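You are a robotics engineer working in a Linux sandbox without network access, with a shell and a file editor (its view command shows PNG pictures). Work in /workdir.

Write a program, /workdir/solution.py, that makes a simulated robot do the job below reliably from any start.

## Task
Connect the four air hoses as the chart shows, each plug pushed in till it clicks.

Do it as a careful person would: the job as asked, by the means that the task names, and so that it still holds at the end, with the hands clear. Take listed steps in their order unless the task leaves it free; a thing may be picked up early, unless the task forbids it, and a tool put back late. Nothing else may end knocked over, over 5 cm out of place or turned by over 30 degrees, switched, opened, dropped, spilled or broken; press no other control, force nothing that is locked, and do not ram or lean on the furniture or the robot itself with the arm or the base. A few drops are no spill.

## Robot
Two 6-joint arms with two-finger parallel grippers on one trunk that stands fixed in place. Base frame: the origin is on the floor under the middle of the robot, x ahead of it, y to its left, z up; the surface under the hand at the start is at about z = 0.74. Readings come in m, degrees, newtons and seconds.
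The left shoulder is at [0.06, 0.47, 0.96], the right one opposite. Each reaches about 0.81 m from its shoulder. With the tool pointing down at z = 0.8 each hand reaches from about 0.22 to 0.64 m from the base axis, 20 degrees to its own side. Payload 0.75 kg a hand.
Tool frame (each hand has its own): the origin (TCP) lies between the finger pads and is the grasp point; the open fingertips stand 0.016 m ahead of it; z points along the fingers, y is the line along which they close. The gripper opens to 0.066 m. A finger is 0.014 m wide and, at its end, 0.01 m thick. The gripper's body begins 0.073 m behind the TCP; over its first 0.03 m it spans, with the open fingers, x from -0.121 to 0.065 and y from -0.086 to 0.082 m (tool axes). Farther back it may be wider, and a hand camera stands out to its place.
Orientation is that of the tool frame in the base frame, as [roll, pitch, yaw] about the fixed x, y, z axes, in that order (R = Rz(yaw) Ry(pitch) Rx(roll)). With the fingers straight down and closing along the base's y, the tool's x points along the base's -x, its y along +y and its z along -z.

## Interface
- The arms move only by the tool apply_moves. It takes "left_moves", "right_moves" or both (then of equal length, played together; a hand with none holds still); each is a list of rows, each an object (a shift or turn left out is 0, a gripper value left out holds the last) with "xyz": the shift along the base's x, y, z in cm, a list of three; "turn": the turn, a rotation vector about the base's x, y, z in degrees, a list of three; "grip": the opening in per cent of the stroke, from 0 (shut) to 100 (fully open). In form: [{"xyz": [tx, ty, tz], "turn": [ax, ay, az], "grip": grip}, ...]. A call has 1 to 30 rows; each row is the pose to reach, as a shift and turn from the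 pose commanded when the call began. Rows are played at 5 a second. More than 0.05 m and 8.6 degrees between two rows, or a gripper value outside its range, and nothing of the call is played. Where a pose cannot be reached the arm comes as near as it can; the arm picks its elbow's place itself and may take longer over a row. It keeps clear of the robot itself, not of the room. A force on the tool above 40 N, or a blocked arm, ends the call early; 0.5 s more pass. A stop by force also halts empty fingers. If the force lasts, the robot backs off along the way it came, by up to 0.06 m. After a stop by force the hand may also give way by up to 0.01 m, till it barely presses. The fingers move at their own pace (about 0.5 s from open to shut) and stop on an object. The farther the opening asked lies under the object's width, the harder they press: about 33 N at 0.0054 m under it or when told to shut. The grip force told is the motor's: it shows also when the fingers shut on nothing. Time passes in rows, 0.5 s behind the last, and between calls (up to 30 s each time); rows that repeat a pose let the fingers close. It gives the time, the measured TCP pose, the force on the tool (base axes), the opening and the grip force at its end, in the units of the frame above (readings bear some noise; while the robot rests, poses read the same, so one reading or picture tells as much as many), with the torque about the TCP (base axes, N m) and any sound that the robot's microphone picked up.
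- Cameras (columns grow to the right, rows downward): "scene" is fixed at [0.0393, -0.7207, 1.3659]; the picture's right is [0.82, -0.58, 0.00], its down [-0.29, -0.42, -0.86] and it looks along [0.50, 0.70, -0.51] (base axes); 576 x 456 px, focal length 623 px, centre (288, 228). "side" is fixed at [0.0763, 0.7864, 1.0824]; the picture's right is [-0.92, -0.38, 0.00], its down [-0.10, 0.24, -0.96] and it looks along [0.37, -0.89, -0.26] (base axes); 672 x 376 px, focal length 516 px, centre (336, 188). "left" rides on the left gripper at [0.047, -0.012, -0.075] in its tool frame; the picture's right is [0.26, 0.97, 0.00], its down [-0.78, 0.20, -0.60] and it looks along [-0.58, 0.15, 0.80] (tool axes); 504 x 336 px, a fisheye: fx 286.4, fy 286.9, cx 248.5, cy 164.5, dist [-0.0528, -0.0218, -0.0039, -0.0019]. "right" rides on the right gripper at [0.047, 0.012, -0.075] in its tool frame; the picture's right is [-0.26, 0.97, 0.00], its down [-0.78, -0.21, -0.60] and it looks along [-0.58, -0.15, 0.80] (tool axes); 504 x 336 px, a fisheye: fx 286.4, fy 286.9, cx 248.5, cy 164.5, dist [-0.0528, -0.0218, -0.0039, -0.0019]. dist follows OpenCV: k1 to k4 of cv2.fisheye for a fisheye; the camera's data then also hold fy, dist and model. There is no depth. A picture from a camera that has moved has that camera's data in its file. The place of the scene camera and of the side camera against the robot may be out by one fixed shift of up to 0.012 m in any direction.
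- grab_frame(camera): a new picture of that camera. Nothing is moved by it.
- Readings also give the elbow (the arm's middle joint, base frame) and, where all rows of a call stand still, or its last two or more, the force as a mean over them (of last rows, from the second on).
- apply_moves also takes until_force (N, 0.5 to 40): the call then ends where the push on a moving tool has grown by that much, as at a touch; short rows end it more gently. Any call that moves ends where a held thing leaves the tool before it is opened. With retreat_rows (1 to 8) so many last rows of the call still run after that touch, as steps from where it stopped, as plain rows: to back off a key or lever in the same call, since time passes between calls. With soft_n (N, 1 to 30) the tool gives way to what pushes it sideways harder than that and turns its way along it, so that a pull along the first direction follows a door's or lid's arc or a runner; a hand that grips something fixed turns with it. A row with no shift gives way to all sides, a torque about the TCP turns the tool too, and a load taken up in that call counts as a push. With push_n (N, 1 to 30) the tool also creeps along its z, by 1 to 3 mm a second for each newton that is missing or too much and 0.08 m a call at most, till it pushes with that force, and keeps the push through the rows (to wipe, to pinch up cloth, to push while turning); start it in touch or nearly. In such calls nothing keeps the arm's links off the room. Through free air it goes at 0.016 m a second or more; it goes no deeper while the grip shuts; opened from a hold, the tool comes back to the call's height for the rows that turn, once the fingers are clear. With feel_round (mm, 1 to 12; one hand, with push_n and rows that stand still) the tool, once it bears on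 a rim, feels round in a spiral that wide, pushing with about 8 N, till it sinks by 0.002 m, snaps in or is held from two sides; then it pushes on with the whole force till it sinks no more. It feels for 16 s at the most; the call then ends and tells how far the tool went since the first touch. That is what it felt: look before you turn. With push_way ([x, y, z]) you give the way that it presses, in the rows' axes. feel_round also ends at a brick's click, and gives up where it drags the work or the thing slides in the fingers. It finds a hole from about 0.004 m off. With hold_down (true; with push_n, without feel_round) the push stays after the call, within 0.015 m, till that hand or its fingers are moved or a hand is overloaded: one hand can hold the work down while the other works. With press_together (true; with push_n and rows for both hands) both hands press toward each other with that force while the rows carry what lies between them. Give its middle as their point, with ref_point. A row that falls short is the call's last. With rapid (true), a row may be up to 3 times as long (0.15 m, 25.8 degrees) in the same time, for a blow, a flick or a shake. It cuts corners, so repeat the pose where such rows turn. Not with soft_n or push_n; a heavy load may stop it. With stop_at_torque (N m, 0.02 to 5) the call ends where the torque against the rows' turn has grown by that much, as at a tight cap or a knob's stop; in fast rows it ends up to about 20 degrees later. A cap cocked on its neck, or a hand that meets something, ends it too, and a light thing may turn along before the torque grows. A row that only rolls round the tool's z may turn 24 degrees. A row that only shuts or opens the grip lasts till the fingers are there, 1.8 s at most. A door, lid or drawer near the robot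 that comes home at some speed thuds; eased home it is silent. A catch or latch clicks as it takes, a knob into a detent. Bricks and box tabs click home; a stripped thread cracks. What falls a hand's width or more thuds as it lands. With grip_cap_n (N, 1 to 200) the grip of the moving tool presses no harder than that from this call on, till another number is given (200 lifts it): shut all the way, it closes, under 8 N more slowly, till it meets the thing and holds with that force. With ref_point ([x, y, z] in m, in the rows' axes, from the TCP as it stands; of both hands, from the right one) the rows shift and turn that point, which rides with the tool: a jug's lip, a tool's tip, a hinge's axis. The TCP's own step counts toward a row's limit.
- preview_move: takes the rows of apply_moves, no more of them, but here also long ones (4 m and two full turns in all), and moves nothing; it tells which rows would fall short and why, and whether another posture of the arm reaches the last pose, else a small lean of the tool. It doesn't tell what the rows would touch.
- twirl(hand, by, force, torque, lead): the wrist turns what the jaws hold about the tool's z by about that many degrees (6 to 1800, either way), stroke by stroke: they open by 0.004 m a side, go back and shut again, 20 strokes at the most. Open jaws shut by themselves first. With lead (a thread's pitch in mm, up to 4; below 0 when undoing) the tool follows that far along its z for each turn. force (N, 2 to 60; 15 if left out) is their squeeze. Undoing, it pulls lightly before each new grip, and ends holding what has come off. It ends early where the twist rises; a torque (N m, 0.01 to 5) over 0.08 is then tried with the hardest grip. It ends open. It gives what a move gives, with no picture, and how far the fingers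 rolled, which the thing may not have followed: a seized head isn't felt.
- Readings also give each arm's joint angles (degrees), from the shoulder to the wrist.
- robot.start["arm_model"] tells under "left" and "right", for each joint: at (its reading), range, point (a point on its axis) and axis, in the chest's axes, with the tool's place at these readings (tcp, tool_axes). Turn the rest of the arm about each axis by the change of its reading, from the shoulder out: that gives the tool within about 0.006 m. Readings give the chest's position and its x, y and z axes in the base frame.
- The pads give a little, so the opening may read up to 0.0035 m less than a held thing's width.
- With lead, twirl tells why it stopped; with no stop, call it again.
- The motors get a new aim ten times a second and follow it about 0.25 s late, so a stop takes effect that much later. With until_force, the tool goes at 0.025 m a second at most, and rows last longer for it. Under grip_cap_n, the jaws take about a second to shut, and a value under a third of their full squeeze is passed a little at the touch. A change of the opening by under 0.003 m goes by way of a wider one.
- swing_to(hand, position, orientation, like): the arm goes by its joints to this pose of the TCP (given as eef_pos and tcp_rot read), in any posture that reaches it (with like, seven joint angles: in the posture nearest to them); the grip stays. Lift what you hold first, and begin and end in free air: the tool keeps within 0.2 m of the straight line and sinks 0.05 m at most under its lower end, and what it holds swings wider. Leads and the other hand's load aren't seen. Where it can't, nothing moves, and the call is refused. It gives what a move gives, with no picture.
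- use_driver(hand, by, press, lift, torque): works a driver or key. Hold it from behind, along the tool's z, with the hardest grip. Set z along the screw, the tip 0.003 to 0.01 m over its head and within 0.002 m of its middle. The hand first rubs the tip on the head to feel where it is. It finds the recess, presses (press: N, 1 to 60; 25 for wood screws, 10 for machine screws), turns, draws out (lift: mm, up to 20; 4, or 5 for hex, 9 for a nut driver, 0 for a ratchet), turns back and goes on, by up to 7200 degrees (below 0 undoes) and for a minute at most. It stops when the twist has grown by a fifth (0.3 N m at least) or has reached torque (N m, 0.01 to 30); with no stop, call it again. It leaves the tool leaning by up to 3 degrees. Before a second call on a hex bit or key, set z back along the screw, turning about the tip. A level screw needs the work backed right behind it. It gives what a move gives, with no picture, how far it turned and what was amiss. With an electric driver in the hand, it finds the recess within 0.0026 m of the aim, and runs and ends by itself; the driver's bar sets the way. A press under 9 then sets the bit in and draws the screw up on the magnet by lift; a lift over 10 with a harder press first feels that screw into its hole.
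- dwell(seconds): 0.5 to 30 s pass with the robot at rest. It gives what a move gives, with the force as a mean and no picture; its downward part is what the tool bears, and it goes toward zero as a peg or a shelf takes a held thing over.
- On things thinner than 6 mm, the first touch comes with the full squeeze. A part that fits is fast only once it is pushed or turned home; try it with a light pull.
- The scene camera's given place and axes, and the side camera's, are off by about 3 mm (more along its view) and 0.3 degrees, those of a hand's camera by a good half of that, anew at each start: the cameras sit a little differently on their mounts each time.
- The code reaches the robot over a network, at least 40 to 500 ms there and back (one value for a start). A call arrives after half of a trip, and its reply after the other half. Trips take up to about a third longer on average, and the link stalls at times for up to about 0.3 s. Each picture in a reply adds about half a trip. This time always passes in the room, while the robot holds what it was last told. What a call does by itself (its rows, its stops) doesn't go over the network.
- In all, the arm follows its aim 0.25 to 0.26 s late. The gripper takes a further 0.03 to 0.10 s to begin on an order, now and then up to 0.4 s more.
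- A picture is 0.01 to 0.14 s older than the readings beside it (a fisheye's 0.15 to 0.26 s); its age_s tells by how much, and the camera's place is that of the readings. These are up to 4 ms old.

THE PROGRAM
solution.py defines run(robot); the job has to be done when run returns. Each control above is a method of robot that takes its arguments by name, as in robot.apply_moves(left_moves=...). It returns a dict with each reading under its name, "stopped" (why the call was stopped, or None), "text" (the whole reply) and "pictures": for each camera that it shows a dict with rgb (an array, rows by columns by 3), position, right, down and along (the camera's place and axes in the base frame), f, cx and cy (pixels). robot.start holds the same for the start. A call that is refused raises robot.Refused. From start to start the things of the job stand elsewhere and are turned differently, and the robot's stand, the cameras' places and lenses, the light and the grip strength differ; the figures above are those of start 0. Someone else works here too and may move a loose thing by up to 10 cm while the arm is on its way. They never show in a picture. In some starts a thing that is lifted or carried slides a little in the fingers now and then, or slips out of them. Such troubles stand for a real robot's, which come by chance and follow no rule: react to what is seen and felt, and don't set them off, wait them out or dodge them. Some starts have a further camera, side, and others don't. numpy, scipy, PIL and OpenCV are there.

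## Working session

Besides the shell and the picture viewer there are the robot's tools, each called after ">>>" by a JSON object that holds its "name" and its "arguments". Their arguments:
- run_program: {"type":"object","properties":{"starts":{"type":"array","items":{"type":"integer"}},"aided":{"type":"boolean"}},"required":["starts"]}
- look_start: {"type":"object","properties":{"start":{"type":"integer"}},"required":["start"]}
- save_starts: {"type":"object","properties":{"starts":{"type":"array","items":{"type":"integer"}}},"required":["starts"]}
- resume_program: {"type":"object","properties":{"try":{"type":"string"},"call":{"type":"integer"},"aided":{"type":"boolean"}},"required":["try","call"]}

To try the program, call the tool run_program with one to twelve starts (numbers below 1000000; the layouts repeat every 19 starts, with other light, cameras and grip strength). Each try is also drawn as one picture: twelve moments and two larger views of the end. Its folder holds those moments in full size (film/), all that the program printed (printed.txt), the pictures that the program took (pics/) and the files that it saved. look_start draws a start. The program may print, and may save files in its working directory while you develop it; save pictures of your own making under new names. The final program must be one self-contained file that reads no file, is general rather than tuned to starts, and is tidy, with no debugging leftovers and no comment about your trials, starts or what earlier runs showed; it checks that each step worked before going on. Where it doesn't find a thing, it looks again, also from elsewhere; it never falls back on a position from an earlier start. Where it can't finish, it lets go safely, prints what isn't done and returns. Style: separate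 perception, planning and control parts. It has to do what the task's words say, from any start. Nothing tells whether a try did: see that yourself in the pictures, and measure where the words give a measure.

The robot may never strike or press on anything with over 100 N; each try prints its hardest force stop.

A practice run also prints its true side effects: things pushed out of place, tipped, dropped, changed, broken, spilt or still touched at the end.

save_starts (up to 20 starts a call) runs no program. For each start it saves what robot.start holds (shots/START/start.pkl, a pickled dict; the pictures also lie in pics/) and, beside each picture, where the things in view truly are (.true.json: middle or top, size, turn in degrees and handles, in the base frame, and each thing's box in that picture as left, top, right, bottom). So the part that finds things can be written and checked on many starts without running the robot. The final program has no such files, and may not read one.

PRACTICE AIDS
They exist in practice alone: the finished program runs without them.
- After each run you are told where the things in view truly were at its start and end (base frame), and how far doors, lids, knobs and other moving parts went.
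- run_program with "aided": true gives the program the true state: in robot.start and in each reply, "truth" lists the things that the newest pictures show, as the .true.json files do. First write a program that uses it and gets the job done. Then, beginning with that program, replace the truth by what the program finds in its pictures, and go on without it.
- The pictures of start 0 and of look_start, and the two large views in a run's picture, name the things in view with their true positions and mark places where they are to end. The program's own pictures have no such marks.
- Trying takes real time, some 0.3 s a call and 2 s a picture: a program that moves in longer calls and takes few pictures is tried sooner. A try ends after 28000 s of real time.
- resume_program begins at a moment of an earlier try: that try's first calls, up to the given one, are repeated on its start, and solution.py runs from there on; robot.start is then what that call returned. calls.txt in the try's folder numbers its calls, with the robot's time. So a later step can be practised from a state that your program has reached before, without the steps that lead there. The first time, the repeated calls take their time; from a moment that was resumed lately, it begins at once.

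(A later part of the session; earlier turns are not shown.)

```bash
cd /workdir && cat src/p2_plugs.py src/p4_planning.py
```

```text
# --- plugs ----------------------------------------------------------------------------

@dataclass(eq=False)
class Plug:
    """A loose plug. lead is the evidence that its pose's x points at the nipple."""
    colour: str
    pose: np.ndarray
    lead: float
    seen_from: float


def reversed_pose(pose):
    return pose @ frame(turn(Z, np.pi))


def near_metal(picture, pose):
    """Corners round the nipple or ferrule, whichever is on the camera's side of the barrel."""
    end = np.sign(carry(inverse(pose), picture.camera[:3, 3])[0])
    return carry(pose, prism(0.0048, end * BARREL_HALF, end * 0.03))


def barrel_outline(picture, colour, visible):
    """The outline of a barrel, for fit_outline; visible(points, pixels) tells what may be used."""
    def outline(pose):
        corners = picture.project(carry(pose, BARREL))
        hull = cv2.convexHull(corners.astype(np.float32), returnPoints=False).ravel()
        points, normals = [], []
        for first, second in zip(hull, np.roll(hull, -1)):
            edge = corners[second] - corners[first]
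            count = int(np.linalg.norm(edge) / 2.2 + 0.3)
            normal = unit(edge[::-1] * (1, -1))
            normal *= np.sign(normal @ (corners[first] - corners.mean(axis=0)))
            for share in (np.arange(count) + 0.75) / (count + 0.5):
                points.append(BARREL[first] + share * (BARREL[second] - BARREL[first]))
                normals.append(normal)
        points, normals = np.reshape(points, (-1, 3)), np.reshape(normals, (-1, 2))
        pixels = picture.project(carry(pose, points))
        metal = picture.silhouette(near_metal(picture, pose))
        keep = visible(carry(pose, points), pixels + 1.5 * normals) & (sample(metal * 1.0, pixels) < 0.5)
        return points[keep], normals[keep], np.full(keep.sum(), colour)
    return outline


def match_barrel(picture, evidence, poses, leeway):
    """Of barrels that share a middle, the one that best covers the evidence, shifted by up to
    leeway pixels: its pose, the pixel of its middle and the share that it covers."""
    middle = picture.project(poses[0][:3, 3])
    outlines = [picture.project(carry(pose, BARREL)) - middle for pose in poses]
    rim = max(2, round(picture.focal[0] * 0.003 / picture.range_to(poses[0][:3, 3])))
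    half = int(np.abs(outlines).max()) + rim + 1
    size = 2 * (half + leeway) + 1
    shift = np.float32([[1, 0, half + leeway - middle[0]], [0, 1, half + leeway - middle[1]]])
    patch = cv2.warpAffine(evidence, shift, (size, size))
    best = (None, None, -np.inf)
    for pose, outline in zip(poses, outlines):
        inside = fill_hull(np.zeros((2 * half + 1,) * 2, np.uint8), outline + half) > 0
        metal = fill_hull(np.zeros((2 * half + 1,) * 2, np.uint8),
                          picture.project(near_metal(picture, pose)) - middle + half) > 0
        template = ((1.5 * inside - 0.5 * grown(inside, rim)) * ~(metal & inside)).astype(np.float32)
        scores = cv2.matchTemplate(patch, template, cv2.TM_CCORR)
        _, score, _, place = cv2.minMaxLoc(scores)
        if score > best[2]:
            best, area = (pose, middle + np.array(place) - leeway, score), (template > 0).sum()
    return best[0], best[1], best[2] / area


def colour_evidence(picture, colour):
    """1 where the colour shows, -1 where it doesn't, 0 where that can't be told."""
    return np.where(picture.masks[colour], 1, np.where(picture.hidden, 0, -1)).astype(np.float32)


def hose_lead(picture, colour, pose):
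    """From -1 to 1: how much more hose shows behind the barrel than ahead of it."""
    barrel = picture.silhouette(carry(pose, BARREL))
    level = np.percentile(picture.layers[colour][barrel], 60)
    covered = grown(barrel, 2) * 1.0
    along, across = np.meshgrid(np.linspace(0.025, 0.042, 8), np.linspace(-1, 1, 9), indexing="ij")
    shares = []
    for end in (-1, 1):
        stub = np.dstack([end * along, across * (0.002 + 0.3 * (along - 0.025)), -0.15 * (along - 0.025)])
        pixels = picture.project(carry(pose, stub))
        seen = (picture.shows(pixels, 1) & (sample(covered, pixels) == 0)).all(axis=1)
        strength = np.clip((sample(picture.layers[colour], pixels).max(axis=1) / level - 0.12) / 0.25, 0, 1)
        shares.append(np.where(seen, strength, 0.5).mean())
    return shares[0] - shares[1]


LYING_SPREAD = np.diag(np.r_[0.006, 0.006, 0.0012, 1e-4, np.radians([3, 15])] ** 2)


def find_lying_plugs(picture, colour, allowed):
    """The plugs of one colour that lie on the table, among the allowed pixels."""
    level = TABLE_Z + BARREL_RADIUS
    evidence = colour_evidence(picture, colour)
    thickness = cv2.distanceTransform((picture.masks[colour] & allowed).astype(np.uint8), cv2.DIST_L2, 5)
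    pixels = np.argwhere(thickness > 2.1)[:, ::-1]
    places = picture.on_level(pixels, level)
    radii = picture.focal[0] * BARREL_RADIUS / picture.range_to(places)
    fullness = thickness[pixels[:, 1], pixels[:, 0]] / radii
    plugs = []
    for _ in range(8):
        if not len(pixels) or fullness.max() < 0.47:
            break
        peak = np.minimum(fullness, 1.1).argmax()
        poses = [lying_pose(*places[peak, :2], yaw) for yaw in np.radians(np.arange(0, 180, 10))]
        pose, middle, covered = match_barrel(picture, evidence, poses, int(1.5 * radii[peak]))
        pose = frame(pose[:3, :3], picture.on_level(middle, level))
        outline = barrel_outline(picture, colour, lambda points, at: picture.shows(at, 2))
        reaches = (max(3, round(radii[peak] / 4)), 3, 2, 2)
        fit = fit_outline(picture, outline, pose, LYING_SPREAD, reaches) if covered > 0.55 else None
        used = grown(picture.silhouette(carry(pose, BARREL)), 2)
        fullness[used[pixels[:, 1], pixels[:, 0]]] = fullness[peak] = 0
        if fit and fit.support > 0.6 and fit.edges > 2.0 * radii[peak]:
            evidence[used] = 0
            lead = hose_lead(picture, colour, fit.pose)
            plugs.append(Plug(colour, fit.pose if lead >= 0 else reversed_pose(fit.pose), abs(lead),
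                              picture.range_to(fit.pose[:3, 3])))
    return plugs


HELD_SPREAD = np.diag(np.r_[0.003, 0.0015, 0.003, 1e-4, np.radians([8, 1.5])] ** 2)


def find_held_plug(picture, colour, expected, opening):
    """The pose in the tool's frame of the plug between the fingers, or None."""
    eye = carry(inverse(picture.tool), picture.camera[:3, 3])

    def visible(points, pixels):
        sight = carry(inverse(picture.tool), points) - eye
        share = (np.sign(eye[1]) * (opening / 2 - 0.001) - eye[1]) / (sight[:, 1] + 1e-9)
        x, _, z = (eye + share[:, None] * sight).T
        behind_finger = (share > 0) & (z < 0.0175) & (np.abs(x) < 0.0075 + 0.3 * (0.016 - z))
        return ~behind_finger & np.all((pixels > 2) & (pixels < np.array(picture.shape[::-1]) - 3), axis=1)

    poses = [picture.tool @ frame(turn(Y, pitch) @ expected[:3, :3], expected[:3, 3])
             for pitch in np.radians(np.arange(-40, 41, 8))]
    pose, middle, covered = match_barrel(picture, colour_evidence(picture, colour), poses, 35)
    if covered < 0.5:
        return None
    place = picture.camera[:3, 3] + picture.rays(middle) * picture.range_to(pose[:3, 3])
    pose = frame(pose[:3, :3], place)
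    fit = fit_outline(picture, barrel_outline(picture, colour, visible), pose, HELD_SPREAD, (7, 5, 3, 2, 2))
    if fit is None or fit.support < 0.55:
        return None
    return inverse(picture.tool) @ fit.pose


class Bench:
    """What is known of the table: the loose plugs, the plugs that are home and where hoses lie."""

    CELL = 0.002
    CORNER = np.array([0.16, -0.6])

    def __init__(self):
        self.loose = []
        self.home = {}
        self.fresh = set()
        cells = np.dstack(np.mgrid[:250, :600])
        self.grid = np.dstack([self.CORNER + self.CELL * cells, np.full(cells.shape[:2], TABLE_Z + 0.003)])
        self.hoses = {colour: np.zeros(cells.shape[:2], bool) for colour in COLOURS}

    def wanted(self, colour):
        return 2 - list(self.home.values()).count(colour)

    def accounted_for(self):
        """Whether every plug that isn't home has been seen since the last thing was moved."""
        return all(sum(plug.colour == colour and plug in self.fresh for plug in self.loose)
                   >= self.wanted(colour) for colour in COLOURS)

    def _standing_things(self, picture, fixture):
        """The pixels where the fixture, a plug that is home or what lies beyond them shows."""
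        covered = np.zeros(picture.shape, np.uint8)
        for low, high in FIXTURE_BOXES:
            corners = np.array(list(itertools.product(*zip(low, high))))
            fill_hull(covered, picture.project(carry(fixture, corners)))
        for port in self.home:
            fill_hull(covered, picture.project(carry(port_pose(fixture, port), 1.15 * BARREL)))
        pixels = np.dstack(np.mgrid[:picture.shape[0]:4, :picture.shape[1]:4][::-1])
        places = picture.on_level(pixels, TABLE_Z)
        beyond = (carry(inverse(fixture), places)[..., 0] > 0.05) | (picture.range_to(places) > 0.6)
        beyond = cv2.resize(beyond.astype(np.uint8), picture.shape[::-1], interpolation=cv2.INTER_NEAREST)
        return (covered | beyond) > 0

    def update(self, picture, fixture):
        """Take in what a picture shows of the table; returns the plugs in it."""
        covered = self._standing_things(picture, fixture)
        found = [plug for colour in COLOURS if self.wanted(colour)
                 for plug in find_lying_plugs(picture, colour, ~covered)]
        for plug in found:
            covered |= grown(picture.silhouette(carry(plug.pose, BARREL)), 3)
        self._update_hoses(picture, covered)
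        found = [self._merge(plug) for plug in found]
        self.fresh.update(found)
        self.loose = [plug for plug in self.loose if plug in found or not self._gone(picture, plug)]
        for colour in COLOURS:
            plugs = sorted((plug for plug in self.loose if plug.colour == colour),
                           key=lambda plug: (plug not in self.fresh, plug.seen_from))
            self.loose = [plug for plug in self.loose if plug not in plugs[self.wanted(colour):]]
        return [plug for plug in found if plug in self.loose]

    def _merge(self, sighting):
        for plug in self.loose:
            if plug.colour == sighting.colour and distance(plug.pose, sighting.pose) < 0.013:
                alike = plug.pose[:3, 0] @ sighting.pose[:3, 0]
                lead = sighting.lead + (np.sign(alike) * min(plug.lead, 1.5) if abs(alike) > 0.8 else 0)
                if plug in self.fresh and plug.seen_from < 0.7 * sighting.seen_from and alike * lead > 0:
                    plug.lead = abs(lead)
                else:
                    plug.pose = sighting.pose if lead >= 0 else reversed_pose(sighting.pose)
                    plug.lead, plug.seen_from = abs(lead), sighting.seen_from
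                return plug
        self.loose.append(sighting)
        return sighting

    @staticmethod
    def _gone(picture, plug):
        """Whether the picture shows the plug's place, and too little of its colour there."""
        corners = carry(plug.pose, BARREL)
        if picture.range_to(plug.pose[:3, 3]) > 0.5 or not picture.shows(picture.project(corners)).all():
            return False
        return picture.masks[plug.colour][picture.silhouette(corners)].mean() < 0.3

    def _update_hoses(self, picture, covered):
        pixels = picture.project(self.grid)
        steep = picture.range_to(self.grid) < min(0.5, 2.4 * (picture.camera[2, 3] - TABLE_Z))
        seen = steep & picture.shows(pixels) & (picture.flattened(covered, self.grid) == 0)
        for colour in COLOURS:
            self.hoses[colour][seen] = picture.flattened(picture.traces[colour], self.grid)[seen] > 0.5

    def clutter(self, points, colours=COLOURS):
        """The share of these places on the table where a hose of these colours lies."""
        cells = np.round((points[:, :2] - self.CORNER) / self.CELL).astype(int)
        rows, columns = np.clip(cells, 0, np.array(self.grid.shape[:2]) - 1).T
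        return np.any([self.hoses[colour][rows, columns] for colour in colours], axis=0).mean()


# ======================================================================================
# Planning
# ======================================================================================

NIPPLE_LENGTH = PLUG_TIP - BARREL_HALF
STAND_OFF = NIPPLE_LENGTH + 0.03
CARRY_Z = TABLE_Z + 0.085
HOVER = 0.065
PLATFORM = np.array([[(-0.5, -0.7, 0.0), (0.17, 0.7, 0.835)]])
CHART_ZONE = np.array([[(0.085, -0.6, -0.04), (0.4, 0.6, 0.3)]])


def box_edges(low, high, spacing=0.009):
    """Points along the twelve edges of a box."""
    axes = [np.linspace(a, b, int((b - a) / spacing) + 2) for a, b in zip(low, high)]
    points = np.array(list(itertools.product(*axes)))
    return points[((points == low) | (points == high)).sum(axis=1) >= 2]


HAND_POINTS = np.vstack([box_edges(low, high) for low, high in HAND_BOXES])


@functools.lru_cache(maxsize=32)
def finger_points(opening):
    sections = [finger_sections(opening, side) for side in (-1, 1)]
    return np.vstack([np.linspace(a, b, 5).reshape(-1, 3) for finger in sections
                      for a, b in zip(finger, finger[1:])])


def gap_to_boxes(points, boxes):
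    outside = np.maximum(boxes[:, 0] - points[:, None], points[:, None] - boxes[:, 1])
    return np.sqrt((np.maximum(outside, 0) ** 2).sum(axis=2).min())


def backed(tool, length):
    """The tool drawn back along its fingers."""
    return moved(tool, -length * tool[:3, 2])


def patch(x_range, y_range):
    """Points that cover a rectangle in a plug's level plane."""
    xs, ys = np.meshgrid(np.arange(*x_range, 0.002), np.arange(*y_range, 0.002))
    return np.c_[xs.ravel(), ys.ravel(), np.zeros(xs.size)]


def squared(held):
    """A held plug's pose as the flat pads leave it: in their middle plane, with flats toward them."""
    return frame(turn(Y, np.arctan2(-held[2, 0], held[0, 0])), held[:3, 3] * (1, 0, 1))


@dataclass
class Grasp:
    hand: str
    tool: np.ndarray
    opening: float
    held: np.ndarray
    square: bool
    crowding: float
    cost: float


@dataclass
class Step:
    """Take this plug; then put it into the port or, if that can't be done at once, on the spot."""
    plug: Plug
    port: int
    grasp: Grasp
    spot: np.ndarray


class Planner:
    def __init__(self, calibration, bench):
        self.calibration, self.bench = calibration, bench
        self.setbacks = []
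        self.handed_over = None
        self.manners = sorted(
            (abs(lean - 28) / 20 + (abs(roll) / 9) ** 1.5 + (abs(skew) / 14) ** 1.5 + 2 * (skew != 0),
             *np.radians([lean, roll, skew]))
            for lean in (28, 35, 22, 16) for roll in (0, 7, -7, 14, -14, 21, -21, 28, -28)
            for skew in (0, 15, -15, 30, -30, 45, -45))

    # --- reach and clearance ---

    def reaches(self, hand, tool):
        """Whether the arm has this pose well inside its range, neither stretched nor at a straight wrist."""
        joints = self.calibration.joints(hand, tool)
        limits = self.calibration.chains[hand].limits + np.radians([2.5, -2.5])
        _, _, elbow, forearm, bend, _ = np.degrees(joints)
        return (np.all((joints > limits[:, 0]) & (joints < limits[:, 1]))
                and elbow > 36 and bend > 13 and abs(forearm) < 125)

    def clearance(self, tool, opening, ignored=None):
        """How far the hand stays from the fixture, the chart, the robot's platform and the plugs."""
        fingers, body = carry(tool, finger_points(opening)), carry(tool, HAND_POINTS)
        points = np.vstack([fingers, body])
        local = carry(inverse(self.calibration.fixture), points)
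        boxes = [FIXTURE_BOXES, CHART_ZONE] + [
            [[(-0.04, PORT_Y[port] - 0.008, -0.008), (0, PORT_Y[port] + 0.008, 0.008)]]
            for port in self.bench.home if port != ignored]
        gaps = [gap_to_boxes(local, np.vstack(boxes)), gap_to_boxes(points, PLATFORM),
                body[:, 2].min() - TABLE_Z - 0.018]
        for plug in self.bench.loose:
            if plug is not ignored and distance(plug.pose, tool) < 0.09:
                gaps.append(0.002 + gap_to_boxes(carry(inverse(plug.pose), fingers), np.array(
                    [[(PLUG_TAIL, -0.008, -0.008), (PLUG_TIP - 0.004, 0.008, 0.008)]])))
        return min(gaps)

    def route(self, hand, start, goal, opening, load=None):
        """Joint readings to pass between two tool poses, as low as is clear; None if no way is."""
        for rise in (0, 0.03, 0.06, 0.1, 0.15):
            level = max(start[2, 3], goal[2, 3]) + rise
            poses = [start, goal]
            if rise:
                poses[1:1] = [moved(pose, (level - pose[2, 3]) * Z) for pose in (start, goal)]
            path = [self.calibration.joints(hand, pose) for pose in poses]
            tools = [self.calibration.tool(hand, joints) for first, second in zip(path, path[1:])
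                     for joints in np.linspace(first, second, 12)]
            needed = min(0.015, 0.8 * min(self.clearance(pose, opening) for pose in (start, goal)))
            if all(self.clearance(tool, opening) >= needed
                   and tool[2, 3] > min(start[2, 3], goal[2, 3], TABLE_Z + 0.08) - 0.012
                   and (load is None or self._load_is_clear(tool @ load)) for tool in tools):
                return path[1:]
        return None

    def _load_is_clear(self, plug):
        points = carry(inverse(self.calibration.fixture) @ plug, np.vstack([BARREL, NIPPLE]))
        return gap_to_boxes(points, FIXTURE_BOXES) > 0.006

    # --- grasps ---

    def grasps(self, hand, pose, plug):
        """The feasible grasps of a plug that lies at pose, the easiest manners first."""
        for cost, lean, roll, skew in self.manners:
            axes = tool_axes(heading(pose) + skew, lean, roll)
            for opening, rise, extra in ((0.031, 0.001, 0), (0.024, 0.001, 0.6), (0.028, 0.0045, 1.2)):
                tool = frame(axes, carry(pose, (-0.002, 0, 0)) - 0.009 * axes[:, 2])
                lowest = carry(tool, finger_points(opening))[:, 2].min()
                tool = backed(tool, max(0, TABLE_Z + rise - lowest) / -axes[2, 2])
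                if not (self.reaches(hand, tool) and self.reaches(hand, backed(tool, HOVER))):
                    break
                if min(self.clearance(backed(tool, back), opening, plug) for back in (0, 0.03)) < 0.004:
                    continue
                side = patch((-0.015, 0.01), (0.0105, opening / 2 + 0.005))
                clutter = self.bench.clutter(carry(pose, np.vstack([side, side * (1, -1, 1)])))
                crowding = min(8, 60 * clutter) * (1 if rise < 0.004 else 0.5)
                yield Grasp(hand, tool, opening, squared(inverse(tool) @ pose),
                            skew == 0 and abs(roll) < np.radians(15), crowding, cost + extra + crowding), cost

    def best_grasp(self, hand, pose, plug, like=None):
        """The easiest grasp; one in the manner of like is kept unless another is clearly better."""
        best = None
        for grasp, floor in self.grasps(hand, pose, plug):
            if best and floor >= best.cost:
                break
            if like and np.linalg.norm(twist_between(like.tool, grasp.tool)[3:]) > 0.09:
                grasp.cost += 0.7
            grasp.cost += sum(3 for tool in self.setbacks
                              if np.abs(twist_between(tool, grasp.tool) / ([0.002] * 3 + [0.06] * 3)).max() < 1)
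            if best is None or grasp.cost < best.cost:
                best = grasp
        return best

    # --- insertions ---

    def inserting_pose(self, port, held, roll, gap):
        """The tool's pose that holds the plug on the port's axis, rolled about it."""
        upright = held @ frame(turn(X, 0 if held[1, 1] > 0 else np.pi))
        return port_pose(self.calibration.fixture, port, gap, roll) @ inverse(upright)

    def inserting_roll(self, hand, port, held):
        """The least roll of the hand with which it can put this plug into the port, or None."""
        for roll in np.radians([0, 8, -8, 16, -16, 24, -24]):
            poses = [self.inserting_pose(port, held, roll, gap) for gap in (-0.004, 0, STAND_OFF)]
            if (all(self.reaches(hand, pose) for pose in poses)
                    and self.reaches(hand, moved(poses[2], 0.045 * Z))
                    and min(self.clearance(pose, 0.026) for pose in (poses[1], backed(poses[1], 0.02))) > 0.003):
                return roll
        return None

    # --- handing over by way of the table ---

    def best_spot(self, plug, port, hand, held, firm):
        """Where this hand lays the plug down for a hand to take it squarely and put it into the port.

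        A plug that isn't firmly held is only moved clear, and turned as little as may be."""
        others = [colour for colour in COLOURS if colour != plug.colour]
        anchor = self._other_end(plug)
        target = port_pose(self.calibration.fixture, port)
        takers = [taker for taker in HANDS if self.inserting_roll(taker, port, USUAL_HOLD) is not None]
        if firm:
            ys, yaws = np.arange(-0.3, 0.301, 0.02), np.radians([-50, -25, 0, 25, 50])
        else:
            ys = plug.pose[1, 3] + np.arange(-0.1, 0.101, 0.02)
            yaws = heading(plug.pose) + np.radians([-50, -25, 0, 25, 50])
        candidates = []
        for x, y, yaw in itertools.product(np.arange(0.3, target[0, 3] - 0.06, 0.02), ys, yaws):
            spot = lying_pose(x, y, yaw)
            tail = carry(spot, (-0.06, 0, 0))
            if np.linalg.norm(tail - anchor) > HOSE_LENGTH - 0.13 or any(
                    other is not plug and distance(other.pose, spot) < 0.055 for other in self.bench.loose):
                continue
            swing = np.arccos(np.clip(spot[:3, 0] @ plug.pose[:3, 0], -1, 1))
            cost = (6 * distance(spot, plug.pose) + (6 * distance(spot, target) if firm else swing)
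                    + 0.3 * abs(yaw) + 80 * self.bench.clutter(carry(spot, SPOT_CORE), others)
                    + 20 * self.bench.clutter(carry(spot, SPOT_SURROUND), others)
                    + sum(2 for tool in self.setbacks if distance(tool, spot) < 0.03))
            candidates.append((cost, x, y, yaw))
        for _, *place in sorted(candidates):
            spot = lying_pose(*place)
            tool = laying_pose(spot, held)
            if (self.reaches(hand, tool) and self.reaches(hand, moved(tool, 0.07 * Z))
                    and self.clearance(tool, 0.03, plug) > 0.012
                    and any(self._takes_easily(taker, spot, plug) for taker in (takers if firm else [hand]))):
                return spot
        return None

    def _takes_easily(self, hand, spot, plug):
        """Whether the usual grasp is open to this hand even if the plug comes to lie a little off."""
        offsets = ((0.012, 0, 0), (0, -0.012 * SIDE[hand], 0), (0, 0, 0.2), (0, 0, -0.2))
        tools = [laying_pose(lying_pose(*(np.r_[spot[:2, 3], heading(spot)] + offset)), USUAL_HOLD)
                 for offset in offsets]
        return all(self.reaches(hand, tool) and self.reaches(hand, backed(tool, HOVER))
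                   and self.clearance(tool, 0.031, plug) > 0.005 for tool in tools)

    def _other_end(self, plug):
        for port, colour in self.bench.home.items():
            if colour == plug.colour:
                return carry(port_pose(self.calibration.fixture, port), (-0.05, 0, 0))
        for other in self.bench.loose:
            if other is not plug and other.colour == plug.colour:
                return carry(other.pose, (-0.15, 0, 0))
        return carry(plug.pose, (-0.15, 0, 0))

    # --- the order of work ---

    def ports_for(self, wiring):
        """Each loose plug with its port; the two ends of a hose keep their sides, so that it doesn't curl."""
        for colour, ports in wiring.items():
            plugs = [plug for plug in self.bench.loose if plug.colour == colour]
            free = sorted(port for port in ports if port not in self.bench.home)
            leftward = np.cross(Z, sum(plug.pose[:3, 0] for plug in plugs) + 0.01 * X)
            yield from zip(sorted(plugs, key=lambda plug: -plug.pose[:3, 3] @ leftward), free)

    def next_step(self, wiring):
        """The plug to take next: those in easy grasp first, and those that hoses would later cover."""
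        options = []
        for plug, port in self.ports_for(wiring):
            for hand in HANDS:
                grasp = self.best_grasp(hand, plug.pose, plug)
                if grasp is None:
                    continue
                roll = self.inserting_roll(hand, port, grasp.held) if grasp.square else None
                effort = grasp.cost + (3 if roll is None else 3 * abs(roll))
                options.append((self._patience(plug, port) + grasp.crowding + 0.05 * effort,
                                Step(plug, port, grasp, None), roll))
        for _, step, roll in sorted(options, key=lambda option: option[0]):
            if roll is None:
                step.spot = self.best_spot(step.plug, step.port, step.grasp.hand, step.grasp.held,
                                           step.grasp.square)
            if roll is not None or step.spot is not None:
                return step
        return None

    def _patience(self, plug, port):
        """How well a plug can wait: the nearer to the fixture, the sooner a hose will cover it."""
        if plug is self.handed_over:
            return -10
        return (25 * (self.calibration.fixture[0, 3] - plug.pose[0, 3]) + (4 if port in VALVE_PORTS else 0)
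                + sum(1.5 for tool in self.setbacks if distance(tool, plug.pose) < 0.03))


def laying_pose(spot, held):
    """The tool's pose, not rolled, that has the held plug lie on the spot."""
    return spot @ inverse(held @ frame(turn(X, 0 if held[1, 1] > 0 else np.pi)))


USUAL_HOLD = inverse(frame(tool_axes(0, np.radians(28)))) @ frame(position=(0.007, 0, -0.01))
SPOT_CORE = patch((-0.024, 0.026), (-0.022, 0.023))
SPOT_SURROUND = patch((-0.06, 0.036), (-0.034, 0.035))[::3]
```

```bash
cd /workdir && cat src/p5_control.py src/p6_job.py src/dev.py
```

```text
# ======================================================================================
# Control
# ======================================================================================

class Setback(Exception):
    """A step that didn't work and may be tried again."""


class Link:
    """The robot and its latest readings."""

    def __init__(self, robot):
        self.robot, self.readings = robot, robot.start

    def move(self, hand, rows, **options):
        self.readings = self.robot.apply_moves(**{hand + "_moves": rows}, **options)
        return self.readings

    def read_pose(self, hand):
        rotation = Rotation.from_euler("xyz", self.readings[hand + "_tcp_rot"], degrees=True)
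        return frame(rotation.as_matrix(), self.readings[hand + "_eef_pos"])


class Arm:
    """Moves one arm to true poses. Friction holds each joint short of its aim, so the aim leads
    by what the joint lacked when it last went the same way."""

    FRICTION = np.radians([0.25, 0.65, 0.55, 0.28, 0.28, 0.28])
    STILL = np.radians([0.03, 0.04, 0.05, 0.1, 0.08, 0.15])

    def __init__(self, hand, link, calibration):
        self.hand, self.link, self.calibration = hand, link, calibration
        self.chain = calibration.chains[hand]
        self.lead = {1: self.FRICTION.copy(), -1: -self.FRICTION}
        self.aim = self.joints

    @property
    def joints(self):
        return self.chain.solve(self.link.read_pose(self.hand))

    @property
    def tool(self):
        return self.calibration.tool(self.hand, self.joints)

    @property
    def opening(self):
        return self.link.readings[self.hand + "_width"]

    @property
    def force(self):
        return np.array(self.link.readings[self.hand + "_wrist_force"])

    def follow(self, path, pace=0.03, opening=None, **options):
        """Go through these joint readings. Returns why the move was stopped, or None."""
        start = joints = self.joints
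        aims, ways = [self.aim], np.zeros(6)
        for goal in path:
            moving = np.abs(goal - joints) > self.STILL
            ways = np.where(moving, np.sign(goal - joints), ways)
            joints = np.where(moving, goal, joints)
            aims.append(np.where(moving, goal + np.where(ways > 0, self.lead[1], self.lead[-1]), aims[-1]))
        steps = self._steps(aims, pace)
        for first in range(0, len(steps), 28):
            stopped = self._play(steps[first:first + 28], opening, options)
            if stopped:
                return stopped
        self._learn(ways, np.abs(self.joints - start).max() > np.radians(5))
        return None

    def _steps(self, aims, pace):
        """The aims with enough others between them for rows of the given length."""
        steps = []
        for first, second in zip(aims, aims[1:]):
            poses = [self.chain.forward(joints) for joints in np.linspace(first, second, 9)]
            twists = np.array([twist_between(a, b) for a, b in zip(poses, poses[1:])]).reshape(-1, 2, 3)
            shift, angle = 8 * np.linalg.norm(twists, axis=2).max(axis=0)
            count = max(shift / pace, angle / np.radians(7.5), np.abs(second - first).max() / np.radians(12))
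            steps += list(np.linspace(first, second, int(count) + 2)[1:])
        return steps

    def _play(self, steps, opening, options):
        origin, rows = self.chain.forward(self.aim), []
        for joints in steps + steps[-1:]:
            shift, rotation = twist_between(origin, self.chain.forward(joints)).reshape(2, 3) @ origin[:3, :3].T
            rows.append({"xyz": (100 * shift).tolist(), "turn": np.degrees(rotation).tolist()})
        if opening is not None:
            rows[0]["grip"] = 100 * opening / FULL_OPENING
        stopped = self.link.move(self.hand, rows, **options)["stopped"]
        self.aim = steps[-1]
        if stopped:
            self.forget_aim()
        return stopped

    def _learn(self, ways, far):
        lack = self.aim - self.joints
        for way in (1, -1):
            change = np.where(ways == way, lack - self.lead[way], 0)
            self.lead[way] = self.lead[way] + change
            self.lead[-way] = self.lead[-way] + (0.7 * change if far else 0)
        for way in (1, -1):
            width = np.clip(self.lead[1] - self.lead[-1], 0.8 * self.FRICTION, 3 * self.FRICTION)
            self.lead[-way] = np.where(ways == way, self.lead[way] - way * width, self.lead[-way])

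    def forget_aim(self):
        """After the robot has changed its aim by itself, take it to be where the arm is."""
        self.aim = self.joints + (self.lead[1] + self.lead[-1]) / 2

    def line(self, goal, pace=0.012, **options):
        """Go straight to a true pose."""
        start = self.tool
        twist = twist_between(start, goal)
        count = int(max(np.linalg.norm(twist[:3]) / pace, np.linalg.norm(twist[3:]) / 0.08)) + 1
        path = [self.calibration.joints(self.hand, twisted(start, share * twist))
                for share in np.linspace(0, 1, count + 1)[1:]]
        return self.follow(path, pace=0.04, **options)

    def miss(self, goal, point):
        """How far a point in the tool's frame is from where the goal has it."""
        return carry(self.tool, point) - carry(goal, point)

    def settle(self, goal, allowed, point=(0, 0, 0.01), tries=5):
        """Correct until the point is within allowed (x, y, z) of its place; returns whether it is."""
        for _ in range(tries):
            if np.all(np.abs(self.miss(goal, point)) <= allowed):
                return True
            if self.line(goal):
                return False
        return np.all(np.abs(self.miss(goal, point)) <= allowed)

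    def grip(self, opening):
        self.link.move(self.hand, [{"grip": 100 * opening / FULL_OPENING}] * 2)


class Eyes:
    """Takes pictures with the hand cameras and keeps calibration and bench up to date."""

    def __init__(self, link, calibration, bench):
        self.link, self.calibration, self.bench = link, calibration, bench

    def picture(self, arm):
        data = self.link.robot.grab_frame(camera=arm.hand)["pictures"][arm.hand]
        return Picture(data, arm.tool @ self.calibration.mount(arm.hand), arm.tool, arm.opening)

    def locate(self, arm, picture, taken=()):
        """Calibrate on the fixture in the picture; returns its pose as seen there, or None."""
        fixture, spread = self.calibration.fixture, self.calibration.spread(arm.hand, arm.joints)
        doubt, start = np.sqrt(np.diag(spread)[:3].max()), None
        if doubt > 0.003 and not self.bench.home:
            start = match_rings(picture, fixture, spread, 5 if doubt > 0.012 else 2)
            if start is None:
                return None
        fit = fit_face(picture, fixture, 4 * spread, [*self.bench.home, *taken], start)
        if fit is None or fit.edges < 25 or fit.support < 0.6:
            return None
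        seen = inverse(picture.camera) @ fit.pose
        self.calibration.add_view(arm.hand, arm.joints, seen, fit.information)
        picture.tool, picture.camera = arm.tool, arm.tool @ self.calibration.mount(arm.hand)
        return picture.camera @ seen

    def look(self, arm):
        """Look at the table with an empty hand; returns the plugs seen."""
        picture = self.picture(arm)
        self.locate(arm, picture)
        if self.calibration.count(arm.hand) < 2:
            return []
        return self.bench.update(picture, self.calibration.fixture)

    def look_at_held(self, arm, colour, expected):
        """The held plug's pose in the tool's frame, and the fixture's as seen past it (or None)."""
        picture = self.picture(arm)
        held = find_held_plug(picture, colour, expected, arm.opening)
        if held is None:
            raise Setback(f"the {colour} plug isn't between the fingers")
        for part in (BARREL, NIPPLE):
            picture.hidden |= grown(picture.silhouette(carry(picture.tool @ held, part)), 3)
        return held, self.locate(arm, picture)


class Hands:
    """The arms' skills: going places, picking, laying down and inserting."""

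    def __init__(self, link, calibration, bench, planner, eyes):
        self.link, self.calibration, self.bench, self.planner, self.eyes = link, calibration, bench, planner, eyes
        self.arms = {hand: Arm(hand, link, calibration) for hand in HANDS}

    def go(self, arm, goal, opening=None, load=None):
        widest = round(max(arm.opening, opening or 0), 3)
        path = self.planner.route(arm.hand, arm.tool, goal, widest, load)
        if path is None:
            raise Setback("there is no clear way for the hand")
        stopped = arm.follow(path, pace=0.04 if load is None else 0.02, opening=opening)
        if stopped:
            raise Setback(f"the {arm.hand} arm was stopped: {stopped}")

    def park(self, hand):
        arm, pose = self.arms[hand], look_out(hand, *PARKED)
        if distance(arm.tool, pose) > 0.03:
            self.go(arm, pose, FULL_OPENING)

    def take_turn(self, hand):
        """This hand's arm, with the other one out of its way."""
        self.park(HANDS[1 - HANDS.index(hand)])
        return self.arms[hand]

    def pick(self, plug, grasp):
        """Take the plug off the table; returns the grasp as made and the plug's pose in the hand."""
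        arm = self.take_turn(grasp.hand)
        self.go(arm, backed(grasp.tool, HOVER), 0.04)
        for back in (HOVER, 0.02):
            grasp = self._regard(arm, plug, grasp, back)
            arm.line(backed(grasp.tool, back * 0.02 / HOVER if back == HOVER else 0.002), opening=grasp.opening)
        arm.settle(grasp.tool, (0.0015, 0.0015, 0.0012), tries=3)
        expected = squared(inverse(arm.tool) @ plug.pose)
        arm.grip(0)
        self.bench.fresh.clear()
        if not 0.0135 < arm.opening < (0.0175 if grasp.square else 0.026):
            raise Setback(f"the fingers closed to {1000 * arm.opening:.1f} mm, not on the {plug.colour} plug")
        arm.line(moved(arm.tool, 0.03 * Z), pace=0.008)
        held, _ = self.eyes.look_at_held(arm, plug.colour, expected)
        return grasp, held

    def _regard(self, arm, plug, grasp, back):
        """Look at the plug from just behind its grasp, and follow it if it lies elsewhere."""
        for _ in range(3):
            if plug not in self.eyes.look(arm):
                raise Setback(f"the {plug.colour} plug isn't where it was")
            grasp = self.planner.best_grasp(arm.hand, plug.pose, plug, like=grasp)
            if grasp is None:
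                raise Setback(f"the {plug.colour} plug can't be grasped as it lies")
            twist = twist_between(arm.tool, backed(grasp.tool, back))
            if np.linalg.norm(twist[:2]) < 0.15 * back + 0.002 and np.linalg.norm(twist[3:]) < 0.15:
                break
            self.go(arm, backed(grasp.tool, back))
        return grasp

    def lay_down(self, arm, plug, spot, held):
        held = squared(held)
        tool = laying_pose(spot, held)
        lowest = carry(tool, finger_points(0.02))[:, 2].min()
        tool = moved(tool, max(0.0005, TABLE_Z + 0.001 - lowest) * Z)
        self._carry(arm, moved(tool, 0.03 * Z), held, min(CARRY_Z, TABLE_Z + 0.04 + 0.3 * distance(arm.tool, tool)))
        arm.line(moved(tool, 0.002 * Z), pace=0.008)
        arm.settle(tool, (0.01, 0.01, 0.0015), tries=2)
        plug.pose = arm.tool @ held
        plug.pose = lying_pose(*plug.pose[:2, 3], heading(plug.pose))
        self.let_go(arm)

    def _carry(self, arm, goal, held, height):
        """Lift the plug to this height, take it across and lower it to the goal."""
        over = [moved(pose, max(0, height - (pose @ held)[2, 3]) * Z) for pose in (arm.tool, goal)]
        for pose in over + [goal]:
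            if distance(arm.tool, pose) > 0.01 or pose is goal:
                self.go(arm, pose, load=held)
            if arm.opening < 0.013:
                raise Setback("the plug slipped out of the fingers")

    def let_go(self, arm):
        arm.grip(0.026)
        arm.line(backed(arm.tool, 0.045))

    def insert(self, arm, colour, port, held):
        roll = self.planner.inserting_roll(arm.hand, port, squared(held))

        def pose(gap):
            return moved(self.planner.inserting_pose(port, held, roll, gap), shift)

        shift = np.zeros(3)
        self._carry(arm, pose(STAND_OFF + 0.012), held, CARRY_Z)
        for gap in (STAND_OFF, NIPPLE_LENGTH + 0.012, NIPPLE_LENGTH + 0.004):
            arm.line(pose(gap))
            arm.settle(pose(gap), (0.003, 0.0007, 0.0007), carry(held, PLUG_TIP * X))
            held, seen = self.eyes.look_at_held(arm, colour, squared(held))
            if seen is not None:
                shift = (port_pose(seen, port) - port_pose(self.calibration.fixture, port))[:3, 3]
            print("   align", gap, "shift", shift * 1000, "tip miss", arm.miss(pose(gap), carry(held, PLUG_TIP * X)) * 1000)
        arm.settle(pose(gap), (0.003, 0.0007, 0.0007), carry(held, PLUG_TIP * X))
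        for gap in np.arange(NIPPLE_LENGTH, -0.012, -0.003):
            path = [self.calibration.joints(arm.hand, pose(gap))]
            lead = {way: value.copy() for way, value in arm.lead.items()}
            arm.aim, before = arm.aim, arm.joints
            step = path[0] - self.calibration.joints(arm.hand, pose(gap + 0.003))
            arm._play([path[0] + np.where(step > 0, lead[1], lead[-1])], None, {})
            text = self.link.readings["text"]
            print("   push", round(gap * 1000, 1), "tip", arm.miss(pose(0), carry(held, PLUG_TIP * X)) * 1000, "F", arm.force,
                  self.link.readings["stopped"], [line for line in text.split("\n") if "sound" in line or "click" in line or "heard" in line])
            if "click" in text or self.link.readings["stopped"]:
                print(text)
                break
        held, seen = self.eyes.look_at_held(arm, colour, squared(held))
        print("   end tip", arm.miss(pose(0), carry(held, PLUG_TIP * X)) * 1000)
        arm.line(arm.tool)
        self.let_go(arm)


# ======================================================================================
# Job
# ======================================================================================

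PARKED = (0.27, 0.29, 1.02, 12)
OVERVIEWS = ((0.33, 0.1, 1.0, 38), (0.33, -0.02, 1.0, 38), (0.33, 0.2, 1.02, 38), (0.37, 0.08, 0.97, 42))
LOOK_OUTS = ((0.3, 0.1, 1.0, 14), PARKED, (0.24, 0.12, 1.0, 2), (0.34, 0.18, 0.97, 24),
             (0.24, 0.3, 1.0, 2), (0.34, 0.32, 0.97, 24), (0.33, 0.0, 0.95, 24))


def look_out(hand, x, y, z, lean):
    return frame(tool_axes(0, np.radians(lean)), (x, SIDE[hand] * y, z))


def calibration_poses(hand, fixture):
    """Poses that show the fixture's face from near by and from several sides."""
    side = SIDE[hand]
    for back, y, z, yaw, lean, roll in ((0.15, 0.14, 0.93, 0, 32, 0), (0.11, 0.12, 0.86, 30, 30, 0),
                                        (0.12, 0.1, 0.85, -75, 25, 15), (0.09, 0.17, 0.85, -40, 25, -10),
                                        (0.08, 0.06, 0.84, 0, 30, -15), (0.08, 0.23, 0.83, 0, 32, 5)):
        place = (fixture[0, 3] - back, side * max(0.02, y + side * fixture[1, 3]), z)
        yield frame(tool_axes(*np.radians([side * yaw, lean, side * roll])), place)


class Job:
    def __init__(self, robot):
        self.link = Link(robot)
        start = robot.start
        chest = frame(nearest_rotation(np.array(start["chest axes"]).T), start["chest position"])
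        chains = {hand: Chain(start["arm_model"][hand], chest) for hand in HANDS}
        mounts = {}
        for hand in HANDS:
            data = start["pictures"][hand]
            axes = nearest_rotation(np.array([data["right"], data["down"], data["along"]]).T)
            mounts[hand] = inverse(self.link.read_pose(hand)) @ frame(axes, data["position"])
        self.calibration, self.bench = Calibration(chains, mounts), Bench()
        self.planner = Planner(self.calibration, self.bench)
        self.eyes = Eyes(self.link, self.calibration, self.bench)
        self.hands = Hands(self.link, self.calibration, self.bench, self.planner, self.eyes)
        self.wiring = {"yellow": (2, 6), "green": (3, 7), "blue": (4, 0), "red": (5, 1)}

    def calibrate(self, hand):
        arm = self.hands.take_turn(hand)
        for place in OVERVIEWS:
            self.hands.go(arm, look_out(hand, *place), FULL_OPENING)
            self.eyes.look(arm)
            if self.calibration.count(hand):
                break
        for pose in calibration_poses(hand, self.calibration.fixture):
            if self.planner.reaches(hand, pose) and self.planner.clearance(pose, FULL_OPENING) > 0.025:
                self.hands.go(arm, pose)
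                self.eyes.look(arm)

    def survey(self, first):
        """Look over the table until all loose plugs are seen, the given hand first."""
        order = (first, HANDS[1 - HANDS.index(first)])
        views = [(order[0], LOOK_OUTS[0]), (order[1], PARKED)]
        views += [(hand, place) for hand in order for place in LOOK_OUTS if (hand, place) not in views]
        for hand, place in views:
            arm = self.hands.arms[hand] if place is PARKED else self.hands.take_turn(hand)
            if distance(arm.tool, look_out(hand, *place)) > 0.03:
                self.hands.go(arm, look_out(hand, *place), FULL_OPENING)
            self.eyes.look(arm)
            if self.bench.accounted_for():
                return

    def work(self, step):
        plug, arm = step.plug, self.hands.arms[step.grasp.hand]
        self.planner.handed_over = None
        grasp, held = self.hands.pick(plug, step.grasp)
        if grasp.square and self.planner.inserting_roll(arm.hand, step.port, squared(held)) is not None:
            self.hands.insert(arm, plug.colour, step.port, held)
            self.bench.loose.remove(plug)
            self.bench.home[step.port] = plug.colour
        else:
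            spot = self.planner.best_spot(plug, step.port, arm.hand, squared(held), grasp.square)
            self.hands.lay_down(arm, plug, spot, held)
            self.planner.handed_over = plug

    def run(self):
        for hand in HANDS:
            self.calibrate(hand)
        hand = HANDS[-1]
        self.bench.fresh.clear()
        for _ in range(STEPS):
            self.survey(hand)
            step = self.planner.next_step(self.wiring)
            if step is None:
                break
            hand = step.grasp.hand
            try:
                self.work(step)
            except Setback as setback:
                print("setback:", setback)
                self.planner.setbacks.append(step.grasp.tool)
                self.hands.let_go(self.hands.arms[hand])
                self.bench.fresh.clear()
        for hand in HANDS:
            self.hands.park(hand)


STEPS = 3


def run(robot):
    Job(robot).run()


# ---- development wrapper (not part of the final program) ----
import pickle, time, traceback
np.set_printoptions(precision=2, suppress=True, linewidth=200)
LOG = []
class _Rec:
    def __init__(s, r): s._r = r; s.start = r.start; s.Refused = r.Refused; s.n = 0; LOG.append(('start', {}, r.start))
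    def __getattr__(s, k):
        f = getattr(s._r, k)
        def g(**a):
            s.n += 1; r = f(**a); LOG.append((k, a, r)); return r
        return g
def _pose(T): 
    return '(%.4f %.4f %.4f) yaw %.1f pitch %.1f' % (*T[:3, 3], np.degrees(heading(T)), np.degrees(np.arcsin(T[2, 0])))
def _wrap(cls, name, after=None, before=None):
    f = getattr(cls, name)
    def g(self, *a, **k):
        if before: before(self, *a, **k)
        r = f(self, *a, **k)
        if after: after(self, r, *a, **k)
        return r
    setattr(cls, name, g)
def _n(): return len(LOG) - 1
def _follow(s, r, path, *a, **k):
    g = s.calibration.tool(s.hand, path[-1])
    print('      #%d %s t=%.0f miss' % (_n(), s.hand[0], s.link.readings['time_s']), s.miss(g, (0, 0, 0.01)) * 1000, 'dq', np.degrees(s.joints - path[-1]), 'lack', np.degrees(s.aim - s.joints), 'F', s.force, 'w', s.opening, r or '', s.link.readings.get('sound') or '')
_wrap(Arm, 'follow', _follow)
def _loc(s, r, arm, *a, **k):
    c = s.calibration
    print('    #%d locate' % _n(), arm.hand, None if r is None else twist_between(c.fixture, r) * ([1000] * 3 + [57.3] * 3), _pose(c.fixture), np.degrees(c.offsets(arm.hand)), c.values[c._block(arm.hand)][6:9] * 1000)
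_wrap(Eyes, 'locate', _loc)
def _look(s, r, arm):
    print('    #%d plugs' % _n(), '; '.join('%s %.3f %.3f %.0f l%.1f' % (p.colour[0], *p.pose[:2, 3], np.degrees(heading(p.pose)), p.lead) for p in r))
_wrap(Eyes, 'look', _look)
_wrap(Eyes, 'look_at_held', lambda s, r, arm, c, e: print('    #%d held' % _n(), _pose(r[0]), 'expected', _pose(e), 'w', arm.opening))
def _g(g): return '%s cost %.1f crowd %.1f open %.3f sq %d z' % (g.hand, g.cost, g.crowding, g.opening, g.square) + str(g.tool[:3, 2])
_wrap(Planner, 'next_step', lambda s, r, w: print('STEP', r and (r.plug.colour, _pose(r.plug.pose), 'port', r.port, _g(r.grasp), r.spot is not None and _pose(r.spot))))
_wrap(Hands, 'pick', lambda s, r, p, g: print('  PICKED', _g(r[0]), _pose(p.pose)))
_wrap(Hands, 'lay_down', None, lambda s, arm, p, spot, held: print('  LAY', _pose(spot)))
_wrap(Arm, 'grip', lambda s, r, o: print('      #%d grip' % _n(), o, s.opening, 'F', s.force, _pose(s.tool)))
_run = run
def run(robot):
    try: _run(_Rec(robot))
    except Exception: print(traceback.format_exc())
    finally:
        if not getattr(robot, 'replay', False): pickle.dump([(k, a, dict(r, pictures={c: {n: v for n, v in p.items() if n != 'rgb'} for c, p in r['pictures'].items()})) for k, a, r in LOG], open('log.pkl', 'wb'))
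```

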